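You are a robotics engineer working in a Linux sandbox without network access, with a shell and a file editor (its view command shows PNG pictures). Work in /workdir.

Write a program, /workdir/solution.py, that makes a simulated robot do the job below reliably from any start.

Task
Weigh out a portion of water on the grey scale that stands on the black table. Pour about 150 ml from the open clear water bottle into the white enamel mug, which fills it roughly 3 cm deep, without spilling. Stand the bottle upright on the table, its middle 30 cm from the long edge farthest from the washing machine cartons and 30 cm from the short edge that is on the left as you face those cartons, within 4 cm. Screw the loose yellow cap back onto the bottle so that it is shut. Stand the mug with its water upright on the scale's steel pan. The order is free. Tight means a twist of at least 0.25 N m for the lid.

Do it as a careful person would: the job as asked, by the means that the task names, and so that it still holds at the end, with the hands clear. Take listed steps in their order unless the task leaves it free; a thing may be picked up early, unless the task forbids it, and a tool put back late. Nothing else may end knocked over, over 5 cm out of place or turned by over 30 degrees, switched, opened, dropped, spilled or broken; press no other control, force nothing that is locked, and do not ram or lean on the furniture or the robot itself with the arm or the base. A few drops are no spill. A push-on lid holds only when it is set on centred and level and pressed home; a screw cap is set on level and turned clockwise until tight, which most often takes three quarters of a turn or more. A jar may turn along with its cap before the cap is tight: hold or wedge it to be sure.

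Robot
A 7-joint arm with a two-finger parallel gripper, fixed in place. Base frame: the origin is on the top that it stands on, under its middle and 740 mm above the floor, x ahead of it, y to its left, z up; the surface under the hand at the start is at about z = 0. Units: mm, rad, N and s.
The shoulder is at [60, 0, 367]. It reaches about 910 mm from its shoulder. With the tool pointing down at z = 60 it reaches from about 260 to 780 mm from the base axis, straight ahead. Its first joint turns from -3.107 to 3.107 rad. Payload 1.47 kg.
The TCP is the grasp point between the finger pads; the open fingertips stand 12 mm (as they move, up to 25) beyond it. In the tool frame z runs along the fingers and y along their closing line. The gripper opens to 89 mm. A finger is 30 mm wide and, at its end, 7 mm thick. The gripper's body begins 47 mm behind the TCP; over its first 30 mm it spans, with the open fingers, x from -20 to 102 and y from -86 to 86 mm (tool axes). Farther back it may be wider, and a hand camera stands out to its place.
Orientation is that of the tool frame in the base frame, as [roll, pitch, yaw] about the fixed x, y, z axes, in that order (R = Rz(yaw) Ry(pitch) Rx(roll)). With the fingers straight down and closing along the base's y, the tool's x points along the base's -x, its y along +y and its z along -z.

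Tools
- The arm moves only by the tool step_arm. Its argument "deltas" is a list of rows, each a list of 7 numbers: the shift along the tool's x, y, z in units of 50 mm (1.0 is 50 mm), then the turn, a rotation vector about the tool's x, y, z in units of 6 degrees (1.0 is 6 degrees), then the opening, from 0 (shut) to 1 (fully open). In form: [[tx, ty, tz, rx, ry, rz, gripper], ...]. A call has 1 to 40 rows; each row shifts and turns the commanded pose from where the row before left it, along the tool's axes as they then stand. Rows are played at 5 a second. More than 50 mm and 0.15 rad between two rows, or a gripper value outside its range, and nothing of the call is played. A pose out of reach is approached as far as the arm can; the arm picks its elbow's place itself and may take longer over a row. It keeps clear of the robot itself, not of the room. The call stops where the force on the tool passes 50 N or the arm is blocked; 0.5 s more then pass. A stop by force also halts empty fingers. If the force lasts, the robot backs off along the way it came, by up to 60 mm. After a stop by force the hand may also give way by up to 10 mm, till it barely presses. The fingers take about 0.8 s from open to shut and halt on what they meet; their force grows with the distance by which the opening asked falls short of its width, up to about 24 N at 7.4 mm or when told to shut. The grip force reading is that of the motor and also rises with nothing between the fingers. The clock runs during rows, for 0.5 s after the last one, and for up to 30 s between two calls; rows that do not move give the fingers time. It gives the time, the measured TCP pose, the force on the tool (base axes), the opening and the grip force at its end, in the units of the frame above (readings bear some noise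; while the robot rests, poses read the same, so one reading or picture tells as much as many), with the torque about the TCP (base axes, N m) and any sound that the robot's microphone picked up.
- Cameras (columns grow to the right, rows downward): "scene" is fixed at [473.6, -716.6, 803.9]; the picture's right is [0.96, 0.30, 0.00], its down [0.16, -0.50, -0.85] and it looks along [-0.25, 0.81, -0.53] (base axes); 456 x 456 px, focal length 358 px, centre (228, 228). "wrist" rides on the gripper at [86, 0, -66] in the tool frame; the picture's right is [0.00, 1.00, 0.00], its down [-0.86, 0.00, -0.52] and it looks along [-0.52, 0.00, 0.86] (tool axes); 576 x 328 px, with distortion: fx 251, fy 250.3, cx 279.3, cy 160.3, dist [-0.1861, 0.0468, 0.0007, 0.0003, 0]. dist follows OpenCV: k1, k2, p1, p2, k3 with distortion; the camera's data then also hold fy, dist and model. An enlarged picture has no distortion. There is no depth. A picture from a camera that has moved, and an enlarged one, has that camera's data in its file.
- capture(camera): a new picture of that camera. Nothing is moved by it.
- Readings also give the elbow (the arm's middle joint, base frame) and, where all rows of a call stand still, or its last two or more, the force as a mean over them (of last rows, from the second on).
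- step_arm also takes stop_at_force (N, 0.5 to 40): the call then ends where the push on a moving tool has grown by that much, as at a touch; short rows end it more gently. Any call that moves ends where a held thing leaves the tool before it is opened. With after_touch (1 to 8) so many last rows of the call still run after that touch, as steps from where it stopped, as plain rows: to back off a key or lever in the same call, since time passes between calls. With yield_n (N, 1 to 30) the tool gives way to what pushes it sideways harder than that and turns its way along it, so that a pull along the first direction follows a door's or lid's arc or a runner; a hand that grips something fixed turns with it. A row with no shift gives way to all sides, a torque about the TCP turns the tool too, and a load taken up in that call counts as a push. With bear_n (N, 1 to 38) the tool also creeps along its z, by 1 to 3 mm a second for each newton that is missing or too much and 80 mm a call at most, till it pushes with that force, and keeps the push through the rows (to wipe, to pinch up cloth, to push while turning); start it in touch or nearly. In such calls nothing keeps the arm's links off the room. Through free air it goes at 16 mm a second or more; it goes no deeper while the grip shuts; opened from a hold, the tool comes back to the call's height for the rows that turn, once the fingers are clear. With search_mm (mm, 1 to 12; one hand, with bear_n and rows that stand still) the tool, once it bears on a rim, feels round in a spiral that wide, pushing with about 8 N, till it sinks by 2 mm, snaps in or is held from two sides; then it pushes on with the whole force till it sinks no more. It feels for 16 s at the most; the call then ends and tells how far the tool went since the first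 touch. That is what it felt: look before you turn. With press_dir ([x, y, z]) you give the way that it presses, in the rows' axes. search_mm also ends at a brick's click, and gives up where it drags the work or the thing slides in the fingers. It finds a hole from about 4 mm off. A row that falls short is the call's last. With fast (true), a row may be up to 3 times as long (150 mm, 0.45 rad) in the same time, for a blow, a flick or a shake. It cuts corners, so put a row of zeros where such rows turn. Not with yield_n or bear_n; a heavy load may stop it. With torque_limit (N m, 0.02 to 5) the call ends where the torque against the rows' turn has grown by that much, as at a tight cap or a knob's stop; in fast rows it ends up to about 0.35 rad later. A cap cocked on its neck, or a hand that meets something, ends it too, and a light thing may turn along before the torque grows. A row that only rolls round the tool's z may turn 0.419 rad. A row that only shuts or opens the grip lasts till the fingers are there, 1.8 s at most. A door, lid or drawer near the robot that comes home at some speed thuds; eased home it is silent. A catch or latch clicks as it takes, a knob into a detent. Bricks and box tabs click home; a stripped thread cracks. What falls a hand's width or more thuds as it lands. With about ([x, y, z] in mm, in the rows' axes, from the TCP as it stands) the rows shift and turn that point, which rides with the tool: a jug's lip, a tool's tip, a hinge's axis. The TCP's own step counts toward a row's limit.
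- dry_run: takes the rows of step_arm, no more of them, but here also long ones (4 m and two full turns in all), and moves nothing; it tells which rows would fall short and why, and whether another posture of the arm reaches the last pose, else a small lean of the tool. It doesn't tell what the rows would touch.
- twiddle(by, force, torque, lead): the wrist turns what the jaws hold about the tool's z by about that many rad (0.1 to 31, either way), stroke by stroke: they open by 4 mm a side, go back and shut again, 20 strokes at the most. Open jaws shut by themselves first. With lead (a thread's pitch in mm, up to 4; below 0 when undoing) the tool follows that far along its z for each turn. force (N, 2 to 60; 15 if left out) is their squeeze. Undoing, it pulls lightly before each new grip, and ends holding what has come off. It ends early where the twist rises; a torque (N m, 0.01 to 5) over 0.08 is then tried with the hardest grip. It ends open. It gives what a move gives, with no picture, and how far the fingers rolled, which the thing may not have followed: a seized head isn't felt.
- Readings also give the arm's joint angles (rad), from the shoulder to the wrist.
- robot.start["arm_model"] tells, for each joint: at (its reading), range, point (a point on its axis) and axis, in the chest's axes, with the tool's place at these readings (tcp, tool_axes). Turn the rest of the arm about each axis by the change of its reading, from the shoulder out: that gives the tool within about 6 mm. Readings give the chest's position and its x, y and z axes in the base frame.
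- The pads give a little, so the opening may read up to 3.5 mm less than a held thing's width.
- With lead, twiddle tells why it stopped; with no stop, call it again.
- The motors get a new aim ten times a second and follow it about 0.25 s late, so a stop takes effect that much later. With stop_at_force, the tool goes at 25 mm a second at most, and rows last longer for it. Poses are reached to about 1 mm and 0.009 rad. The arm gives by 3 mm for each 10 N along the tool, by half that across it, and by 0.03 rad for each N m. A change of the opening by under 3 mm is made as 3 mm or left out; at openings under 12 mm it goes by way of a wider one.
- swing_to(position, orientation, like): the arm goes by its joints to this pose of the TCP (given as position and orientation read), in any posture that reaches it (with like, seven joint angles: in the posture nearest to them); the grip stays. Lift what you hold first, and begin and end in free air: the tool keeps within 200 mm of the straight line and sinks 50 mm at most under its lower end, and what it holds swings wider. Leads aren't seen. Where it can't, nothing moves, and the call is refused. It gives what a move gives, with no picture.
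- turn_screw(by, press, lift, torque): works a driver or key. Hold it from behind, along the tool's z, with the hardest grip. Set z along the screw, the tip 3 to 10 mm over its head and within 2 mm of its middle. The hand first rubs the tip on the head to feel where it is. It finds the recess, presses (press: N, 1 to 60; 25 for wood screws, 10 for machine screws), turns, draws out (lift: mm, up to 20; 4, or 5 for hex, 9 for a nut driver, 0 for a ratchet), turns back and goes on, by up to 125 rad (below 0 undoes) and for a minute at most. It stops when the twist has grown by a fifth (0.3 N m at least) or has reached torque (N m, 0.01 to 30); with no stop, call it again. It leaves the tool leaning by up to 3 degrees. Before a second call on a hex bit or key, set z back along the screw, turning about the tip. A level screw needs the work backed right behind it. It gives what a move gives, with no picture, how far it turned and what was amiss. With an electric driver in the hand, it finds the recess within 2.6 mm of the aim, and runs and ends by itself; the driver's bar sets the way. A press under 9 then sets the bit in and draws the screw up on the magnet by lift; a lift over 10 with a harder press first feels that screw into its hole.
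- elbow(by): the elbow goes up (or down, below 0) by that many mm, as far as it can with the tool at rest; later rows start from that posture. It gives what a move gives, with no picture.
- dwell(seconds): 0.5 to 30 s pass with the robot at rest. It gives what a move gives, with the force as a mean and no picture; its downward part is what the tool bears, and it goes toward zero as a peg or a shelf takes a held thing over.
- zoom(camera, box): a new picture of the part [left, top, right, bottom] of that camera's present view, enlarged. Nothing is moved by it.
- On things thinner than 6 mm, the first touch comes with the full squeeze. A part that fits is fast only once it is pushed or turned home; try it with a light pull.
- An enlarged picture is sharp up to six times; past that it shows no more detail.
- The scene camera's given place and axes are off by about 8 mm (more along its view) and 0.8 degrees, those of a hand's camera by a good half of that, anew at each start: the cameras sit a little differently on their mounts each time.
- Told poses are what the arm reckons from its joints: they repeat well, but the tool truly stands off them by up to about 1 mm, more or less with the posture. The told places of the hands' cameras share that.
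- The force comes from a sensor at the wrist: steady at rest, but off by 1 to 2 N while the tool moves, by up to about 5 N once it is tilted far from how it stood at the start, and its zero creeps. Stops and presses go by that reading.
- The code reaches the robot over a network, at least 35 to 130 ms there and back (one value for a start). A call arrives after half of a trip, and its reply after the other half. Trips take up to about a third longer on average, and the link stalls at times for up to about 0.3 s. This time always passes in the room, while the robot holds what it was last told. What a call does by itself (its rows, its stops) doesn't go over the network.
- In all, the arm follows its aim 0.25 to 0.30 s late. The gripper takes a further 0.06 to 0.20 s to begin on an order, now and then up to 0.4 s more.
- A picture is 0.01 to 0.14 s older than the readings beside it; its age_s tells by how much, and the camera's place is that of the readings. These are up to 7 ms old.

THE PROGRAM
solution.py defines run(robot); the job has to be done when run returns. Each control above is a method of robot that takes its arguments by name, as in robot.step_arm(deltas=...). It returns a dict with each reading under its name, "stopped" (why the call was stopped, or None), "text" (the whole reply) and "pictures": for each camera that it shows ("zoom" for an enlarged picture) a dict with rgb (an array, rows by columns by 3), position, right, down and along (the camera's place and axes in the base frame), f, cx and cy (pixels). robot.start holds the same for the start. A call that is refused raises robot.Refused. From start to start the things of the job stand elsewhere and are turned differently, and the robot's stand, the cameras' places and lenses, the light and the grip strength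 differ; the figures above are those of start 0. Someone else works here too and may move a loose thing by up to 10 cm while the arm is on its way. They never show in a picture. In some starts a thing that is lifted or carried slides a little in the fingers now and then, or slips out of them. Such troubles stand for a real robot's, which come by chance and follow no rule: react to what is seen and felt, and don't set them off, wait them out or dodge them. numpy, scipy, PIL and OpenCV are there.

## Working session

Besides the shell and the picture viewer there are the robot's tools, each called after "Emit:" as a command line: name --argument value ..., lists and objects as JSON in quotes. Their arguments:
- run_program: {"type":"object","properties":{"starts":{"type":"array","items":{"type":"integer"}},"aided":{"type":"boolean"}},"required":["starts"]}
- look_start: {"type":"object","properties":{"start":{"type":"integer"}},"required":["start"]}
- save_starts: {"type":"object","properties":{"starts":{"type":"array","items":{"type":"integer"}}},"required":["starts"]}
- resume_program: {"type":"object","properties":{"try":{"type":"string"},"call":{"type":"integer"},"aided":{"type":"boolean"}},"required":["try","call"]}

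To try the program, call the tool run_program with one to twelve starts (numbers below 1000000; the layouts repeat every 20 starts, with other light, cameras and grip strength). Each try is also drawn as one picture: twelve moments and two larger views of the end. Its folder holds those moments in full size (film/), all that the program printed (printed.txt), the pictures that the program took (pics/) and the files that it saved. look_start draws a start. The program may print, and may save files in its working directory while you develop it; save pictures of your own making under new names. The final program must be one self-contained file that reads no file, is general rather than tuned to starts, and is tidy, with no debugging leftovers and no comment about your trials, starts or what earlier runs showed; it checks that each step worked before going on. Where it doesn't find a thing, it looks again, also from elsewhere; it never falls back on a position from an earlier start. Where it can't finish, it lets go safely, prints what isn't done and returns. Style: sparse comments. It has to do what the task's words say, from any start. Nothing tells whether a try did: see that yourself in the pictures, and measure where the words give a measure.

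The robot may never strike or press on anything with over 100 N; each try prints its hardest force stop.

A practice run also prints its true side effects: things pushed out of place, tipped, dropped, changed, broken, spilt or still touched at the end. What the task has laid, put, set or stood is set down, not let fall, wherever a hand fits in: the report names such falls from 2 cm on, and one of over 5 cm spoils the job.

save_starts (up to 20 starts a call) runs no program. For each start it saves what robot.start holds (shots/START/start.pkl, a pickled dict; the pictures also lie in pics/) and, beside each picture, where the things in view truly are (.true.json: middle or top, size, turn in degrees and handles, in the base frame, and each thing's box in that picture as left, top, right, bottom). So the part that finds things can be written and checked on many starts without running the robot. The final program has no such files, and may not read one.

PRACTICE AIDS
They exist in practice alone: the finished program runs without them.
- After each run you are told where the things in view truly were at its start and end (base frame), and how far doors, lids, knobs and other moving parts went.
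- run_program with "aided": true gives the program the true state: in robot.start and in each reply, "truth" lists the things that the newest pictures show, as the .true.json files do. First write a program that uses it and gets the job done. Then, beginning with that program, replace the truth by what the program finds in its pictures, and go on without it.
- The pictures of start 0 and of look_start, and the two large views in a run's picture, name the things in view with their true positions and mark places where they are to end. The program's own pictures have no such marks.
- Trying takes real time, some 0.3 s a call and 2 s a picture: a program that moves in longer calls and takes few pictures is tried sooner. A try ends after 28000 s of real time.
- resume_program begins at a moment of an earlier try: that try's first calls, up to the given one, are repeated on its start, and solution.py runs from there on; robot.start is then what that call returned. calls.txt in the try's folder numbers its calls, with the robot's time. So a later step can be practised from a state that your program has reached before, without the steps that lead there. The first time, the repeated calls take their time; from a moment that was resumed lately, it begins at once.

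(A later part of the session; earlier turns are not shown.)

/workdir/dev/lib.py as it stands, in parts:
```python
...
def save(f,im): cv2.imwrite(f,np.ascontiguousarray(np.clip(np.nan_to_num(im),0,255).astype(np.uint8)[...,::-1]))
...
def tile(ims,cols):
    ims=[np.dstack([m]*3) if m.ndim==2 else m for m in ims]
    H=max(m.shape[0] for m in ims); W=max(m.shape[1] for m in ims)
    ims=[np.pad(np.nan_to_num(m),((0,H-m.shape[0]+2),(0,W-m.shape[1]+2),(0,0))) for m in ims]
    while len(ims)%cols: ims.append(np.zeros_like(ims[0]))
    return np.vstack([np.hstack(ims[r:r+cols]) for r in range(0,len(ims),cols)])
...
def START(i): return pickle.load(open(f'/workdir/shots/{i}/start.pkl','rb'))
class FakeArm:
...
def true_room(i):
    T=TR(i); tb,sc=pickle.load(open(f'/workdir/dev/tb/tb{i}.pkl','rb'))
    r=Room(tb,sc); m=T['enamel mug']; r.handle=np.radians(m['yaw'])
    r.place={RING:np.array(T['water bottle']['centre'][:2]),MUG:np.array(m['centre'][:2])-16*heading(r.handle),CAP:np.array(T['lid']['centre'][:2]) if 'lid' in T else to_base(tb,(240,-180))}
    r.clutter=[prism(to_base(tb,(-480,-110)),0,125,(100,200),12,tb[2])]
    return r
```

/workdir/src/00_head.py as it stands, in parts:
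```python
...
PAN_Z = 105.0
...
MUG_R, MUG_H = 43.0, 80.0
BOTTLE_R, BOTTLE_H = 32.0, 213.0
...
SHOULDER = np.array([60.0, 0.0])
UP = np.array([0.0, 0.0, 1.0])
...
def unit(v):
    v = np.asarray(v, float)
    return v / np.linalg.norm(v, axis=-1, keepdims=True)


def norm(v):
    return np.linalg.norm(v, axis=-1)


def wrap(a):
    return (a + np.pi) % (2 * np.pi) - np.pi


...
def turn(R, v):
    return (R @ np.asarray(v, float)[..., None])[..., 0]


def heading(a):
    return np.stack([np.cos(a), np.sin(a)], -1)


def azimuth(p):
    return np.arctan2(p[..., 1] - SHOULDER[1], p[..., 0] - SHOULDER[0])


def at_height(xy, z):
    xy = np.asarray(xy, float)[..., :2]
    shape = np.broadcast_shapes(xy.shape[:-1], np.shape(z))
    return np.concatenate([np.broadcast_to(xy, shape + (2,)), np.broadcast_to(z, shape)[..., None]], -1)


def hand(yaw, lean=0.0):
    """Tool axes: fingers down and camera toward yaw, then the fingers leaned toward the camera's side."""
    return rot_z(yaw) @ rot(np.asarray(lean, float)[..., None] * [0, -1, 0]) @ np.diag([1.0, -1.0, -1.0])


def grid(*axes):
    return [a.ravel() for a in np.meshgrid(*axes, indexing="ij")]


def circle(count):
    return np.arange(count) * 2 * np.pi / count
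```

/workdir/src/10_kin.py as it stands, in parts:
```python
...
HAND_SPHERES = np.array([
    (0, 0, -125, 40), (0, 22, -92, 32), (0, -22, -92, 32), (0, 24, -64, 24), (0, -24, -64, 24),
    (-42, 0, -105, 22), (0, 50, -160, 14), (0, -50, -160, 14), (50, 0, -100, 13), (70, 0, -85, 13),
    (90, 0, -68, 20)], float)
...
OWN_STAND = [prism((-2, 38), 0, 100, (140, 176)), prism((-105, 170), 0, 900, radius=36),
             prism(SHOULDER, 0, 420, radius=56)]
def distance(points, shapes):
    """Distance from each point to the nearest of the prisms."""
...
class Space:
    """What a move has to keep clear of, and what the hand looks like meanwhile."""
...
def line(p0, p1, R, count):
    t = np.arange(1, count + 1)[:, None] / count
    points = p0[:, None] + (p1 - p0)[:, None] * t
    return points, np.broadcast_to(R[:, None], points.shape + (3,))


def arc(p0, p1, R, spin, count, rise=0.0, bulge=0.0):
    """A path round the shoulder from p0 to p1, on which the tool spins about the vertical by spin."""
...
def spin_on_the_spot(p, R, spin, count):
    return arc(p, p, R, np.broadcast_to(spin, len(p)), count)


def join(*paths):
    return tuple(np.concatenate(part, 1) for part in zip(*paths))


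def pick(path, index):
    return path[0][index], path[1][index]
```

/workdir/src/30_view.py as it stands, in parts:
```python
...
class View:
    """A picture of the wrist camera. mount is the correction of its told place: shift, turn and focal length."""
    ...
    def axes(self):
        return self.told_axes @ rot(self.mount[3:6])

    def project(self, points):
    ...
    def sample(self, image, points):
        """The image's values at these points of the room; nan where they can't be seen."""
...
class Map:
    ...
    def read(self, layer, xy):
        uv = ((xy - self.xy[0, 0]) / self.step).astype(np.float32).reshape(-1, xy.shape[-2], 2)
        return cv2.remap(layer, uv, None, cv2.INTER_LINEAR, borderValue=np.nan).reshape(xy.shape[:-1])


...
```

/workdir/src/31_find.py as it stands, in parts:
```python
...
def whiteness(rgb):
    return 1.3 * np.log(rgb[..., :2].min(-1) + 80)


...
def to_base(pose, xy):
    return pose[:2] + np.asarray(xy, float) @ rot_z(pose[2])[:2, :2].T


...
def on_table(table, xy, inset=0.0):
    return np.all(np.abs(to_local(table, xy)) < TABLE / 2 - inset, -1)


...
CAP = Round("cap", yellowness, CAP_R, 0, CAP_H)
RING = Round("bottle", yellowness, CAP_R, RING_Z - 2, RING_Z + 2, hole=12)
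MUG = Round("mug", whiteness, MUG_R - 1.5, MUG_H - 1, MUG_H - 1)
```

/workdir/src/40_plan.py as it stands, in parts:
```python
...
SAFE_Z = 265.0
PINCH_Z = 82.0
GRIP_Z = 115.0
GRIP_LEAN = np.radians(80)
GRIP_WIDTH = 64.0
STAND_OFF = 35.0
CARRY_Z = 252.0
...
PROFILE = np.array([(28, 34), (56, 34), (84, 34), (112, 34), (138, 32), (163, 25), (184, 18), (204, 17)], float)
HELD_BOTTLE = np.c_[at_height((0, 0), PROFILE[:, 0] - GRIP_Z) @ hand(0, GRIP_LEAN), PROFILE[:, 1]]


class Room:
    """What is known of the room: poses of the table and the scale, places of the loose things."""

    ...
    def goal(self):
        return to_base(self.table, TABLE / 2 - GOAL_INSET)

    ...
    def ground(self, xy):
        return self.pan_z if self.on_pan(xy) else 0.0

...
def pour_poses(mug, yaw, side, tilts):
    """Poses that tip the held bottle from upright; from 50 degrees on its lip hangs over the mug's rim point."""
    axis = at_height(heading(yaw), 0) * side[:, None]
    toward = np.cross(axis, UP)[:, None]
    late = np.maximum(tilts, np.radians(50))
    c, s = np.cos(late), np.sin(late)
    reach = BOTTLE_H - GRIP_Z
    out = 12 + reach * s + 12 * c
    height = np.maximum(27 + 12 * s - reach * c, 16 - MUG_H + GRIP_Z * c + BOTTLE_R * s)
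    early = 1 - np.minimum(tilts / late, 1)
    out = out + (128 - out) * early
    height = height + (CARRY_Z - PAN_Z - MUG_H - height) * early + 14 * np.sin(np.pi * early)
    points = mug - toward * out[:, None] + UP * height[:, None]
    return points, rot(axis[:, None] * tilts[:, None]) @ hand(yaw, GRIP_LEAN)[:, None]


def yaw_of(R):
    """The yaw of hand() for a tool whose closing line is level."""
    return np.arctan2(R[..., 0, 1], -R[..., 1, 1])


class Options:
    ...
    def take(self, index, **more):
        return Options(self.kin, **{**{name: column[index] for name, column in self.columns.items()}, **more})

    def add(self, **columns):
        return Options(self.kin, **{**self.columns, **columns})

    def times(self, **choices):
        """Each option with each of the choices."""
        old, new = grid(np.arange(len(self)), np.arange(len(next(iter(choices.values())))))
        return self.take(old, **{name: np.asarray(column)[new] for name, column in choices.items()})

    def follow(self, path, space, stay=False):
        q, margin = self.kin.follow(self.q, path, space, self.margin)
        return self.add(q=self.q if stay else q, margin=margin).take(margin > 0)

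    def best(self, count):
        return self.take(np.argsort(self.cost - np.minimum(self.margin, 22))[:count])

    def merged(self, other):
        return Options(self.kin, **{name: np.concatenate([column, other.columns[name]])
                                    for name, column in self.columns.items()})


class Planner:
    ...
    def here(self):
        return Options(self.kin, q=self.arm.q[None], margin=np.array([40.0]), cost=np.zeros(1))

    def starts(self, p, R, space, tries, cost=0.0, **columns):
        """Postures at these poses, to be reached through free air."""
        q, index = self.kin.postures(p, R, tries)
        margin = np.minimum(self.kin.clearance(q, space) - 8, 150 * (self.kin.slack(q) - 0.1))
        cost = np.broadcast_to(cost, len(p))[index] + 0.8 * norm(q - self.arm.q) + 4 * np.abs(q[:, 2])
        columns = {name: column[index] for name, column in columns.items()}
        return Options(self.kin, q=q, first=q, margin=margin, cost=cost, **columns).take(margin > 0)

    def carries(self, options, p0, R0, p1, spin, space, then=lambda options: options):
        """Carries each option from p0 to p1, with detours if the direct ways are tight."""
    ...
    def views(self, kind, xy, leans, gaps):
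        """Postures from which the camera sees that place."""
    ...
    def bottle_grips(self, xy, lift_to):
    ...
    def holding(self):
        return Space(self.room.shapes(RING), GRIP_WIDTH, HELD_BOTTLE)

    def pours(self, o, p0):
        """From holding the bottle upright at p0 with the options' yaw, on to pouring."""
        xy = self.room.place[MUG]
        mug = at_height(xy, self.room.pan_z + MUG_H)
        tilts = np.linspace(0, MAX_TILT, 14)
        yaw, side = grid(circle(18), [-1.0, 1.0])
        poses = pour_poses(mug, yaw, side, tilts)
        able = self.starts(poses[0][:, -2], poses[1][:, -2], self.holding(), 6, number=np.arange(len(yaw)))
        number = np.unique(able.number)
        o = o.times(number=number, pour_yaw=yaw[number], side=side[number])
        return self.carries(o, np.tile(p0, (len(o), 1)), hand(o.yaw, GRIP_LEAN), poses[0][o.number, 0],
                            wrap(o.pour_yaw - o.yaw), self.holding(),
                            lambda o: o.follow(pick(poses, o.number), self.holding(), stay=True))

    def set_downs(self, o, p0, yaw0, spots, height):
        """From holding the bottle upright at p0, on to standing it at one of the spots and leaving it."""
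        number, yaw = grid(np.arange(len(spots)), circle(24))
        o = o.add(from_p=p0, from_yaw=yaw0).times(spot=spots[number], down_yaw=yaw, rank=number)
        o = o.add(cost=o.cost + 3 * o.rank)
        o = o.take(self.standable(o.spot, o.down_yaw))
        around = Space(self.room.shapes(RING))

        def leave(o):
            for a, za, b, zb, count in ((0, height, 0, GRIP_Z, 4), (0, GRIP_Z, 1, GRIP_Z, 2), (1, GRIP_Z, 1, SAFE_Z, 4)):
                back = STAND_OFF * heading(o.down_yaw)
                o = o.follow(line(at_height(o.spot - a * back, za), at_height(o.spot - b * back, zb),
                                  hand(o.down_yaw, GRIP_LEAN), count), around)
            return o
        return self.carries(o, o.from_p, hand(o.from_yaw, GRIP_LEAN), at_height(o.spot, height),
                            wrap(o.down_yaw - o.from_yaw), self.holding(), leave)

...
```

View /workdir/dev/v.png

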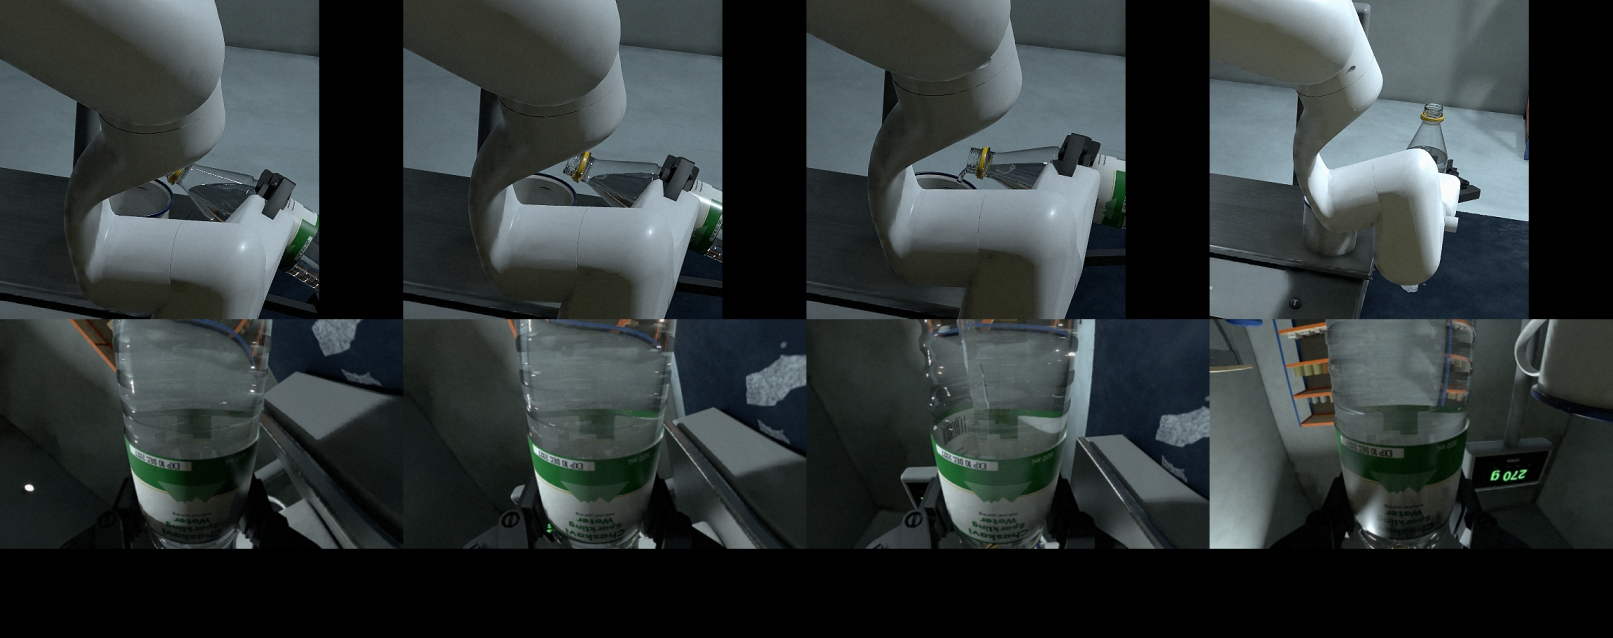

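```bash
cd /workdir && python - <<'EOF'
s=open('src/40_plan.py').read()
s=s.replace("height = np.maximum(27 + 12 * s - reach * c, 16 - MUG_H + GRIP_Z * c + BOTTLE_R * s)","height = np.maximum(29 + 12 * s - reach * c, 23 - MUG_H + GRIP_Z * c + BOTTLE_R * s)")
s=s.replace('''HELD_BOTTLE = np.c_[at_height((0, 0), PROFILE[:, 0] - GRIP_Z) @ hand(0, GRIP_LEAN), PROFILE[:, 1]]
''','''HELD_BOTTLE = np.c_[at_height((0, 0), PROFILE[:, 0] - GRIP_Z) @ hand(0, GRIP_LEAN), PROFILE[:, 1]]
HELD_MUG = np.array([(0, 41, 22, 50), (0, 41, 55, 50), (0, 101, 40, 24), (45, 80, 40, 24), (-45, 80, 40, 24)], float)
TURN_Z = 229.0
STROKE = np.radians(150)
''')
s=s.replace('''        able = self.starts(poses[0][:, -2], poses[1][:, -2], self.holding(), 6, number=np.arange(len(yaw)))
''','''        tipping = Space(self.room.shapes(RING), GRIP_WIDTH, HELD_BOTTLE - [0, 0, 0, 12])
        able = self.starts(poses[0][:, -2], poses[1][:, -2], tipping, 6, number=np.arange(len(yaw)))
''').replace("lambda o: o.follow(pick(poses, o.number), self.holding(), stay=True))","lambda o: o.follow(pick(poses, o.number), tipping, stay=True))")
old=s[s.index("    def set_downs("):]
new='''    def peeks(self, points, facing):
        """Ways to hold the upright bottle so that the camera sees these points past it, from about that side."""
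        p0, R0 = self.arm.aim
        steps = np.arange(-240, 241, 40)
        dx, dy, z, spin = grid(steps, steps, CARRY_Z + np.arange(0, 201, 40), np.radians(np.arange(-90, 91, 15)))
        p, R = at_height(p0[:2] + np.c_[dx, dy], z), hand(yaw_of(R0) + spin, GRIP_LEAN)
        sight = (points - p[:, None]) @ R - CAMERA
        seen = unit(sight) @ CAMERA_AXES
        good = np.all((np.abs(seen[..., 0]) < 1.1 * seen[..., 2]) & (np.abs(seen[..., 1]) < 0.57 * seen[..., 2]), 1)
        eye = p + turn(R, CAMERA) - points.mean(0)
        good &= (unit(eye) @ facing > 0.62) & (norm(eye) > 130) & (norm(eye) < 480)
        index = np.flatnonzero(good)
        for ball in self.holding().tool[len(HAND_SPHERES):]:
            aside = norm(np.cross(unit(sight[index]), ball[:3] - CAMERA))
            index = index[np.all(aside > ball[3] + 4, 1)]
        cost = (norm(p - p0) / 25 + 4 * np.abs(spin) + 12 * (1 - unit(eye) @ facing) + norm(eye) / 100)[index]
        index, cost = index[np.argsort(cost)[:600]], np.sort(cost)[:600]
        o = self.here().times(p1=p[index], spin=spin[index], cost=cost)
        o = o.add(p0=np.tile(p0, (len(o), 1)), R0=np.tile(R0, (len(o), 1, 1)), detour=np.zeros(len(o), int))
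        return o.follow(arc(o.p0, o.p1, o.R0, o.spin, 14), self.holding())

    def set_downs(self, o, p0, yaw0, spots, height):
        """From holding the bottle upright at p0, on to standing it at one of the spots and leaving it."""
        around = Space(self.room.shapes(RING))
        number, yaw = grid(np.arange(len(spots)), circle(24))
        able = np.unique(self.starts(at_height(spots[number], GRIP_Z), hand(yaw, GRIP_LEAN), around, 6,
                                     number=np.arange(len(yaw))).number)
        o = o.add(from_p=p0, from_yaw=yaw0).times(spot=spots[number[able]], down_yaw=yaw[able], rank=number[able])

        def leave(o):
            for a, za, b, zb, count in ((0, height, 0, GRIP_Z, 4), (0, GRIP_Z, 1, GRIP_Z, 2), (1, GRIP_Z, 1, SAFE_Z, 4)):
                back = STAND_OFF * heading(o.down_yaw)
                o = o.follow(line(at_height(o.spot - a * back, za), at_height(o.spot - b * back, zb),
                                  hand(o.down_yaw, GRIP_LEAN), count), around)
            return o
        return self.carries(o.add(cost=o.cost + o.rank / 4), o.from_p, hand(o.from_yaw, GRIP_LEAN), at_height(o.spot, height),
                            wrap(o.down_yaw - o.from_yaw), self.holding(), leave)

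    def mug_moves(self, target):
        xy, shapes = self.room.place[MUG], self.room.shapes(MUG)
        low, high = self.room.ground(xy) + PINCH_Z, PAN_Z + PINCH_Z + 38
        aside = np.radians([0, 20, -20, 40, -40, 65, -65])
        yaw = self.room.handle + np.pi / 2 + aside
        wall = xy + pinch_offset(yaw)
        o = self.starts(at_height(wall, SAFE_Z), hand(yaw), Space(self.room.shapes()), 24, 5 * np.abs(aside), yaw=yaw, wall=wall)
        o = o.follow(line(at_height(o.wall, SAFE_Z), at_height(o.wall, low), hand(o.yaw), 5), Space(shapes, 44))
        o = o.follow(line(at_height(o.wall, low), at_height(o.wall, high), hand(o.yaw), 4), Space(shapes, 8))
        o = o.take(distinct(o, 50)).times(spin=np.radians(np.arange(-165, 181, 15)))
        end = target + pinch_offset(o.yaw + o.spin)
        o = o.add(cost=o.cost + 3 * np.abs(wrap(self.room.handle + o.spin - azimuth(target))))

        def leave(o):
            rest, R = at_height(o.p1, PAN_Z + PINCH_Z - 10), hand(o.yaw + o.spin)
            return o.follow(join(line(o.p1, rest, R, 2), line(rest, at_height(rest, SAFE_Z + 20), R, 3)), Space(shapes, 44))
        return self.carries(o, at_height(o.wall, high), hand(o.yaw), at_height(end, high), o.spin,
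                            Space(shapes, 8, HELD_MUG), leave)

    def turns(self, spots, shapes):
        """Postures over a bottle at these spots, from which the hand can come down and turn its cap."""
        number, yaw = grid(np.arange(len(spots)), circle(12))
        o = self.starts(at_height(spots[number], SAFE_Z + 10), hand(yaw), Space(shapes, 50), 6,
                        yaw=yaw, spot=spots[number], number=number)
        top, low = at_height(o.spot, SAFE_Z + 10), at_height(o.spot, TURN_Z - 6)
        o = o.follow(join(line(top, low, hand(o.yaw), 2), spin_on_the_spot(low, hand(o.yaw), -STROKE, 12)), Space(shapes, 50))
        return o.take(np.abs(o.first[:, 4]) < 1.0)

    def capping_spots(self):
        """Where to stand the bottle for capping: its goal if the hand can turn the cap there, and free spots near it."""
        shapes = self.room.shapes(RING)
        spots = Map(self.room.table, 700, 50).xy.reshape(-1, 2)
        reach = norm(spots - SHOULDER)
        spots = spots[on_table(self.room.table, spots, 90) & (reach > 310) & (reach < 620) & (spots[:, 0] > 0) &
                      (distance(at_height(spots, 5), shapes + OWN_STAND) > 85)]
        spots = np.vstack([self.room.goal, spots[np.argsort(norm(spots - self.room.goal))[:60:2]]])
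        o = self.turns(spots, shapes)
        able = np.unique(o.number[o.margin > 12])
        return spots[able[able == 0]], spots[able[able > 0]]

    def cap_moves(self):
        """Ways to take the cap, if need be with leaning fingers."""
        xy, shapes = self.room.place[CAP], self.room.shapes(CAP)
        yaw, lean = grid(circle(24), np.radians([0, 20, -20, 35, -35]))
        low = cap_grip(xy, self.room.ground(xy), yaw, lean)
        o = self.starts(at_height(low, SAFE_Z), hand(yaw, lean), Space(self.room.shapes()), 6, 22 * np.abs(lean) + 6 * (lean != 0),
                        yaw=yaw, lean=lean, low=low)
        return o.follow(line(at_height(o.low, SAFE_Z), o.low, hand(o.yaw, o.lean), 7), Space(shapes, 60))

    def cap_settings(self, lean, offset):
        """Postures over the bottle for the held cap, whose middle is at offset in tool axes."""
        yaw = circle(24)
        low = at_height(self.room.place[RING], BOTTLE_H - 3) - turn(hand(yaw, lean), offset)
        space = Space(self.room.shapes(RING), 50)
        o = self.starts(low + 45 * UP, hand(yaw, lean), space, 8, yaw=yaw, low=low)
        o = o.follow(line(o.low + 45 * UP, o.low, hand(o.yaw, lean), 2), space)
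        if lean == 0:
            o = o.follow(spin_on_the_spot(o.low, hand(o.yaw), -STROKE, 12), space)
        return o.add(cost=o.cost + 4 * np.abs(o.first[:, 4]))

    def deliveries(self, lift):
        """Ways to take the shut bottle by its cap and stand it at its goal."""
        xy, shapes = self.room.place[RING], self.room.shapes(RING)
        found = None
        for lean in np.radians([0, -25, 25, -45, 45]):
            yaw = circle(18)
            low = at_height(xy, BOTTLE_H - 4) - 14 * hand(yaw, lean)[..., 2]
            load = np.c_[(at_height((0, 0), PROFILE[:, 0] - BOTTLE_H + 4) @ hand(0, lean)) + [0, 0, 14], PROFILE[:, 1]]
            o = self.starts(low + 55 * UP, hand(yaw, lean), Space(shapes, 60), 5, 4 * abs(lean),
                            yaw=yaw, low=low, lean=np.full(len(yaw), lean))
            o = o.follow(line(o.low + 55 * UP, o.low, hand(o.yaw, lean), 2), Space(shapes, 60))
            o = o.follow(line(o.low, o.low + lift * UP, hand(o.yaw, lean), 3), Space(shapes, 32))
            o = o.take(distinct(o, 24)).times(spin=np.radians(np.arange(-120, 121, 20)))
            end = at_height(self.room.goal, BOTTLE_H - 4 + lift) - 14 * hand(o.yaw + o.spin, lean)[..., 2]

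            def leave(o):
                rest, R = o.p1 - lift * UP, hand(o.yaw + o.spin, o.lean)
                return o.follow(join(line(o.p1, rest, R, 3), line(rest, rest + 50 * UP, R, 2)), Space(shapes, 60))
            o = self.carries(o, o.low + lift * UP, hand(o.yaw, lean), end, o.spin, Space(shapes, 32, load), leave)
            found = o if found is None else found.merged(o)
        return found


def pinch_offset(yaw):
    """From the mug's middle to where the fingers pinch its wall."""
    return (MUG_R - 2) * heading(yaw + np.pi / 2)


def cap_grip(xy, ground, yaw, lean):
    """The TCP's place at which the lowest part of the pads holds the cap just above the ground."""
    tip = np.stack([-8 * np.sign(lean), 0 * lean, np.full(np.shape(lean), 24.5)], -1)
    return at_height(xy, ground + 1.8 + 7 * np.abs(np.sin(lean))) - turn(hand(yaw, lean), tip)


def distinct(options, count):
    """The best of the options, leaving out those whose posture is nearly that of a better one."""
    chosen = []
    for i in np.argsort(options.cost - np.minimum(options.margin, 22)):
        if len(chosen) < count and all(np.abs(options.q[i] - options.q[j]).max() > 0.22 for j in chosen):
            chosen.append(i)
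    return np.array(chosen, int)
'''
s=s.replace(old,new)
open('src/40_plan.py','w').write(s)
EOF
cat >> src/31_find.py <<'EOF'


def find_handle(view, xy, ground):
    """The direction of the mug's handle: a bright bar with darker flanks."""
    angles = circle(120)
    along, across = heading(angles)[:, None, None], heading(angles + np.pi / 2)[:, None, None]
    places = xy + along * np.arange(50, 69, 3)[:, None] + across * np.array([0, 13, -13])[:, None, None]
    bar, left, right = np.moveaxis(view.sample(whiteness(view.rgb), at_height(places, ground + 68)), 1, 0)
    score = np.nan_to_num(bar - np.fmax(left, right)).mean(1)
    score = score + np.roll(score, 1) + np.roll(score, -1)
    return angles[score.argmax()] if score.max() > 0.3 else None
EOF
cat > dev/t9.py <<'EOF'
exec(open('/workdir/dev/lib.py').read())
D=np.degrees
def show(o,*k):
    if not len(o): return 'NONE'
    b=o.best(1); return f'{len(o)}/{b.margin[0]:.0f}'+''.join(f' {x}={D(getattr(b,x)[0]) if x!="detour" else b.detour[0]:.0f}' for x in k)
for i in map(int,sys.argv[1:]):
    r=true_room(i); A=FakeArm(i); P=Planner(A,r); t=time.time(); tgt=to_base(r.scale,(0,-20)); out=[i]
    out+=['views',[len(P.views(k,r.place[k],[0,20,40,-20],[0])) for k in (CAP,MUG,RING)]]
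    o=P.mug_moves(tgt); out+=['mug',show(o,'spin','detour')]
    r.place[MUG]=tgt; r.handle+=o.best(1).spin[0]; xy=r.place[RING]
    o=P.pours(P.bottle_grips(xy,CARRY_Z),at_height(xy,CARRY_Z)); out+=['pour',show(o,'detour')]
    b=o.best(1); A.q=b.q[0]; A.aim=b.p1[0],hand(b.pour_yaw[0],GRIP_LEAN)
    txt=at_height(to_base(r.scale,[(-45,118),(45,118)]),370); fc=at_height(heading(r.scale[2]-np.pi/2),0)
    rim=at_height(tgt+45*heading(circle(6)),185)
    for pts,f in ((txt,fc),(rim,UP)):
        k=P.peeks(pts,f); out+=['peek',show(k,'spin'),int(norm(k.best(1).p1[0]-A.aim[0])) if len(k) else '']
    g,st=P.capping_spots(); out+=['spots',len(g),len(st)]
    for spots in (g,st):
        if len(spots):
            d=P.set_downs(P.here(),b.p1,b.pour_yaw,spots,CARRY_Z)
            if len(d) and d.margin.max()>6: break
    out+=['down',show(d,'detour')]; r.place[RING]=d.best(1).spot[0]; out+=[int(norm(r.place[RING]-r.goal))]
    c=P.cap_moves(); out+=['cap',show(c,'lean')]; lean=c.best(1).lean[0]; del r.place[CAP]
    out+=['set',show(P.cap_settings(lean,np.array([0,0,19.])))]
    if norm(r.place[RING]-r.goal)>1: out+=['deliver',show(P.deliveries(20),'lean','detour')]
    print(*out,round(time.time()-t))
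EOF
export OMP_NUM_THREADS=1 OPENBLAS_NUM_THREADS=1; (python dev/t9.py 0 1 2 3 4 5 6 7 8 9 > /tmp/a.txt 2>&1 &  python dev/t9.py 10 11 12 13 14 15 16 17 18 19 > /tmp/b.txt 2>&1; wait); cat /tmp/a.txt /tmp/b.txt | sed 's/detour/d/g'
```

```text
0 views [114, 111, 123] mug 1194/11 spin=-15 d=0 pour 572/7 d=0 peek 131/28 spin=-15 89 peek 36/22 spin=15 56 spots 1 11 down 4/22 d=0 0 cap 491/44 lean=0 set 82/30 6
1 views [121, 103, 113] mug 321/8 spin=0 d=0 pour 727/7 d=0 peek 10/7 spin=30 149 peek 11/10 spin=0 126 spots 1 16 down 45/22 d=0 351 cap 352/23 lean=0 set 88/28 deliver 968/42 lean=0 d=0 7
2 views [114, 110, 137] mug 2119/11 spin=-60 d=0 pour 476/7 d=0 peek 179/28 spin=-30 97 peek 59/22 spin=15 40 spots 0 13 down 59/22 d=0 156 cap 367/20 lean=0 set 86/30 deliver NONE 13
3 views [119, 106, 126] mug 310/3 spin=0 d=0 pour 892/7 d=0 peek 43/24 spin=45 120 peek 27/19 spin=-15 113 spots 1 15 down 30/21 d=0 412 cap 386/28 lean=0 set 89/28 deliver 977/30 lean=0 d=0 10
4 views [122, 96, 142] mug 2394/11 spin=165 d=0 pour 637/7 d=0 peek 177/31 spin=-15 126 peek 45/22 spin=-15 40 spots 1 16 down 4/34 d=1 0 cap 456/42 lean=0 set 86/29 7
5 views [79, 127, 119] mug 5094/11 spin=90 d=0 pour 588/7 d=0 peek 200/28 spin=-15 80 peek 50/25 spin=-15 132 spots 1 7 down 17/17 d=0 414 cap 60/27 lean=-20 set 152/50 deliver 246/4 lean=25 d=5 14
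6 views [121, 119, 101] mug 2428/11 spin=75 d=2 pour 593/7 d=0 peek 36/22 spin=45 89 peek 15/22 spin=-15 120 spots 1 13 down 53/26 d=0 154 cap 465/44 lean=0 set 80/29 deliver 1075/41 lean=0 d=0 9
7 views [105, 101, 140] mug 1198/11 spin=-30 d=4 pour 483/7 d=0 peek 79/27 spin=-15 149 peek 46/32 spin=0 126 spots 0 12 down 15/27 d=0 388 cap 143/18 lean=0 set 89/28 deliver 400/21 lean=-25 d=0 9
8 views [37, 132, 9] mug 1833/11 spin=45 d=0 pour 23/7 d=0 peek 227/28 spin=-15 89 peek 70/22 spin=0 80 spots 0 7 down 12/22 d=0 495 cap 43/22 lean=20 set 139/32 deliver 390/24 lean=25 d=3 8
9 views [77, 124, 108] mug 5058/11 spin=135 d=0 pour 481/7 d=0 peek 181/27 spin=-15 89 peek 27/25 spin=-30 164 spots 1 18 down 66/25 d=1 425 cap 62/11 lean=-20 set 146/51 deliver 662/6 lean=0 d=5 13
10 views [118, 124, 124] mug 3430/11 spin=-30 d=0 pour 1046/7 d=0 peek 99/22 spin=60 89 peek 23/19 spin=0 89 spots 1 16 down 60/21 d=0 155 cap 405/32 lean=0 set 84/28 deliver 938/43 lean=0 d=0 14
11 views [106, 121, 140] mug 24/10 spin=-165 d=5 pour 786/7 d=0 peek 178/31 spin=-30 89 peek 57/30 spin=0 97 spots 1 17 down 4/35 d=1 0 cap 423/42 lean=0 set 82/29 6
12 views [123, 115, 89] mug 5436/11 spin=75 d=0 pour 998/7 d=0 peek 255/21 spin=30 89 peek 67/22 spin=60 89 spots 1 20 down 5/20 d=0 0 cap 503/44 lean=0 set 87/30 13
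13 views [115, 99, 129] mug 2056/11 spin=165 d=0 pour 397/7 d=0 peek 184/28 spin=-30 89 peek 51/22 spin=0 80 spots 0 13 down 47/22 d=0 341 cap 179/14 lean=0 set 84/27 deliver 588/26 lean=25 d=0 9
14 views [118, 126, 90] mug 2930/11 spin=0 d=0 pour 802/7 d=0 peek 22/18 spin=60 149 peek 9/14 spin=0 126 spots 1 12 down 42/24 d=0 317 cap 453/43 lean=0 set 85/29 deliver 1099/50 lean=0 d=0 11
15 views [122, 106, 117] mug 2337/11 spin=-90 d=0 pour 522/7 d=0 peek 117/28 spin=-15 97 peek 30/23 spin=0 80 spots 0 17 down 43/23 d=0 332 cap 430/43 lean=0 set 85/28 deliver 464/22 lean=-25 d=1 11
16 views [119, 98, 114] mug 2498/11 spin=120 d=0 pour 130/7 d=0 peek 187/28 spin=-30 89 peek 51/22 spin=0 80 spots 0 12 down 43/22 d=0 167 cap 289/23 lean=0 set 73/28 deliver 588/39 lean=-25 d=0 8
17 views [53, 131, 111] mug 3755/11 spin=-45 d=0 pour 837/7 d=0 peek 61/31 spin=-45 89 peek 47/27 spin=-15 40 spots 1 28 down 8/22 d=0 0 cap 43/17 lean=35 set 118/30 9
18 views [68, 127, 97] mug 3150/11 spin=-105 d=0 pour 446/7 d=0 peek 238/28 spin=0 80 peek 61/22 spin=15 40 spots 1 7 down 35/22 d=0 387 cap 98/19 lean=0 set 86/28 deliver 182/10 lean=-45 d=5 10
19 views [121, 99, 99] mug 1858/11 spin=90 d=0 pour 881/7 d=0 peek 80/22 spin=60 113 peek 24/21 spin=0 89 spots 1 20 down 63/22 d=0 250 cap 399/30 lean=0 set 88/28 deliver 1064/46 lean=0 d=0 9
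```

```bash
cd /workdir && cat > dev/t11.py <<'EOF'
exec(open('/workdir/dev/lib.py').read())
ims=[]
for i in (2,7,5):
    c=START(i)['pictures']['scene']; v=View(c,np.zeros(7)); r=true_room(i)
    im=255*(v.rgb/255)**.6; k=4; im=cv2.resize(im,None,fx=k,fy=k,interpolation=cv2.INTER_CUBIC).clip(0,255).astype(np.uint8)
    def pl(P,col): cv2.polylines(im,[np.round((v.project(np.array(P,float))+.5)*k).astype(np.int32)],True,col,1,cv2.LINE_AA)
    for z in (0,100): pl([(-142,-138,z),(138,-138,z),(138,214,z),(-142,214,z)],(255,0,0))
    pl(at_height(r.goal+32*heading(circle(30)),0),(0,255,0))
    u=((v.project(np.array([60.,-40,40]))+.5)*k).astype(int); ims.append(im[max(u[1]-280,0):u[1]+280,max(u[0]-280,0):u[0]+280])
save('dev/v.png',tile(ims,3))
EOF
python dev/t11.py
```

```text
(no output)
```

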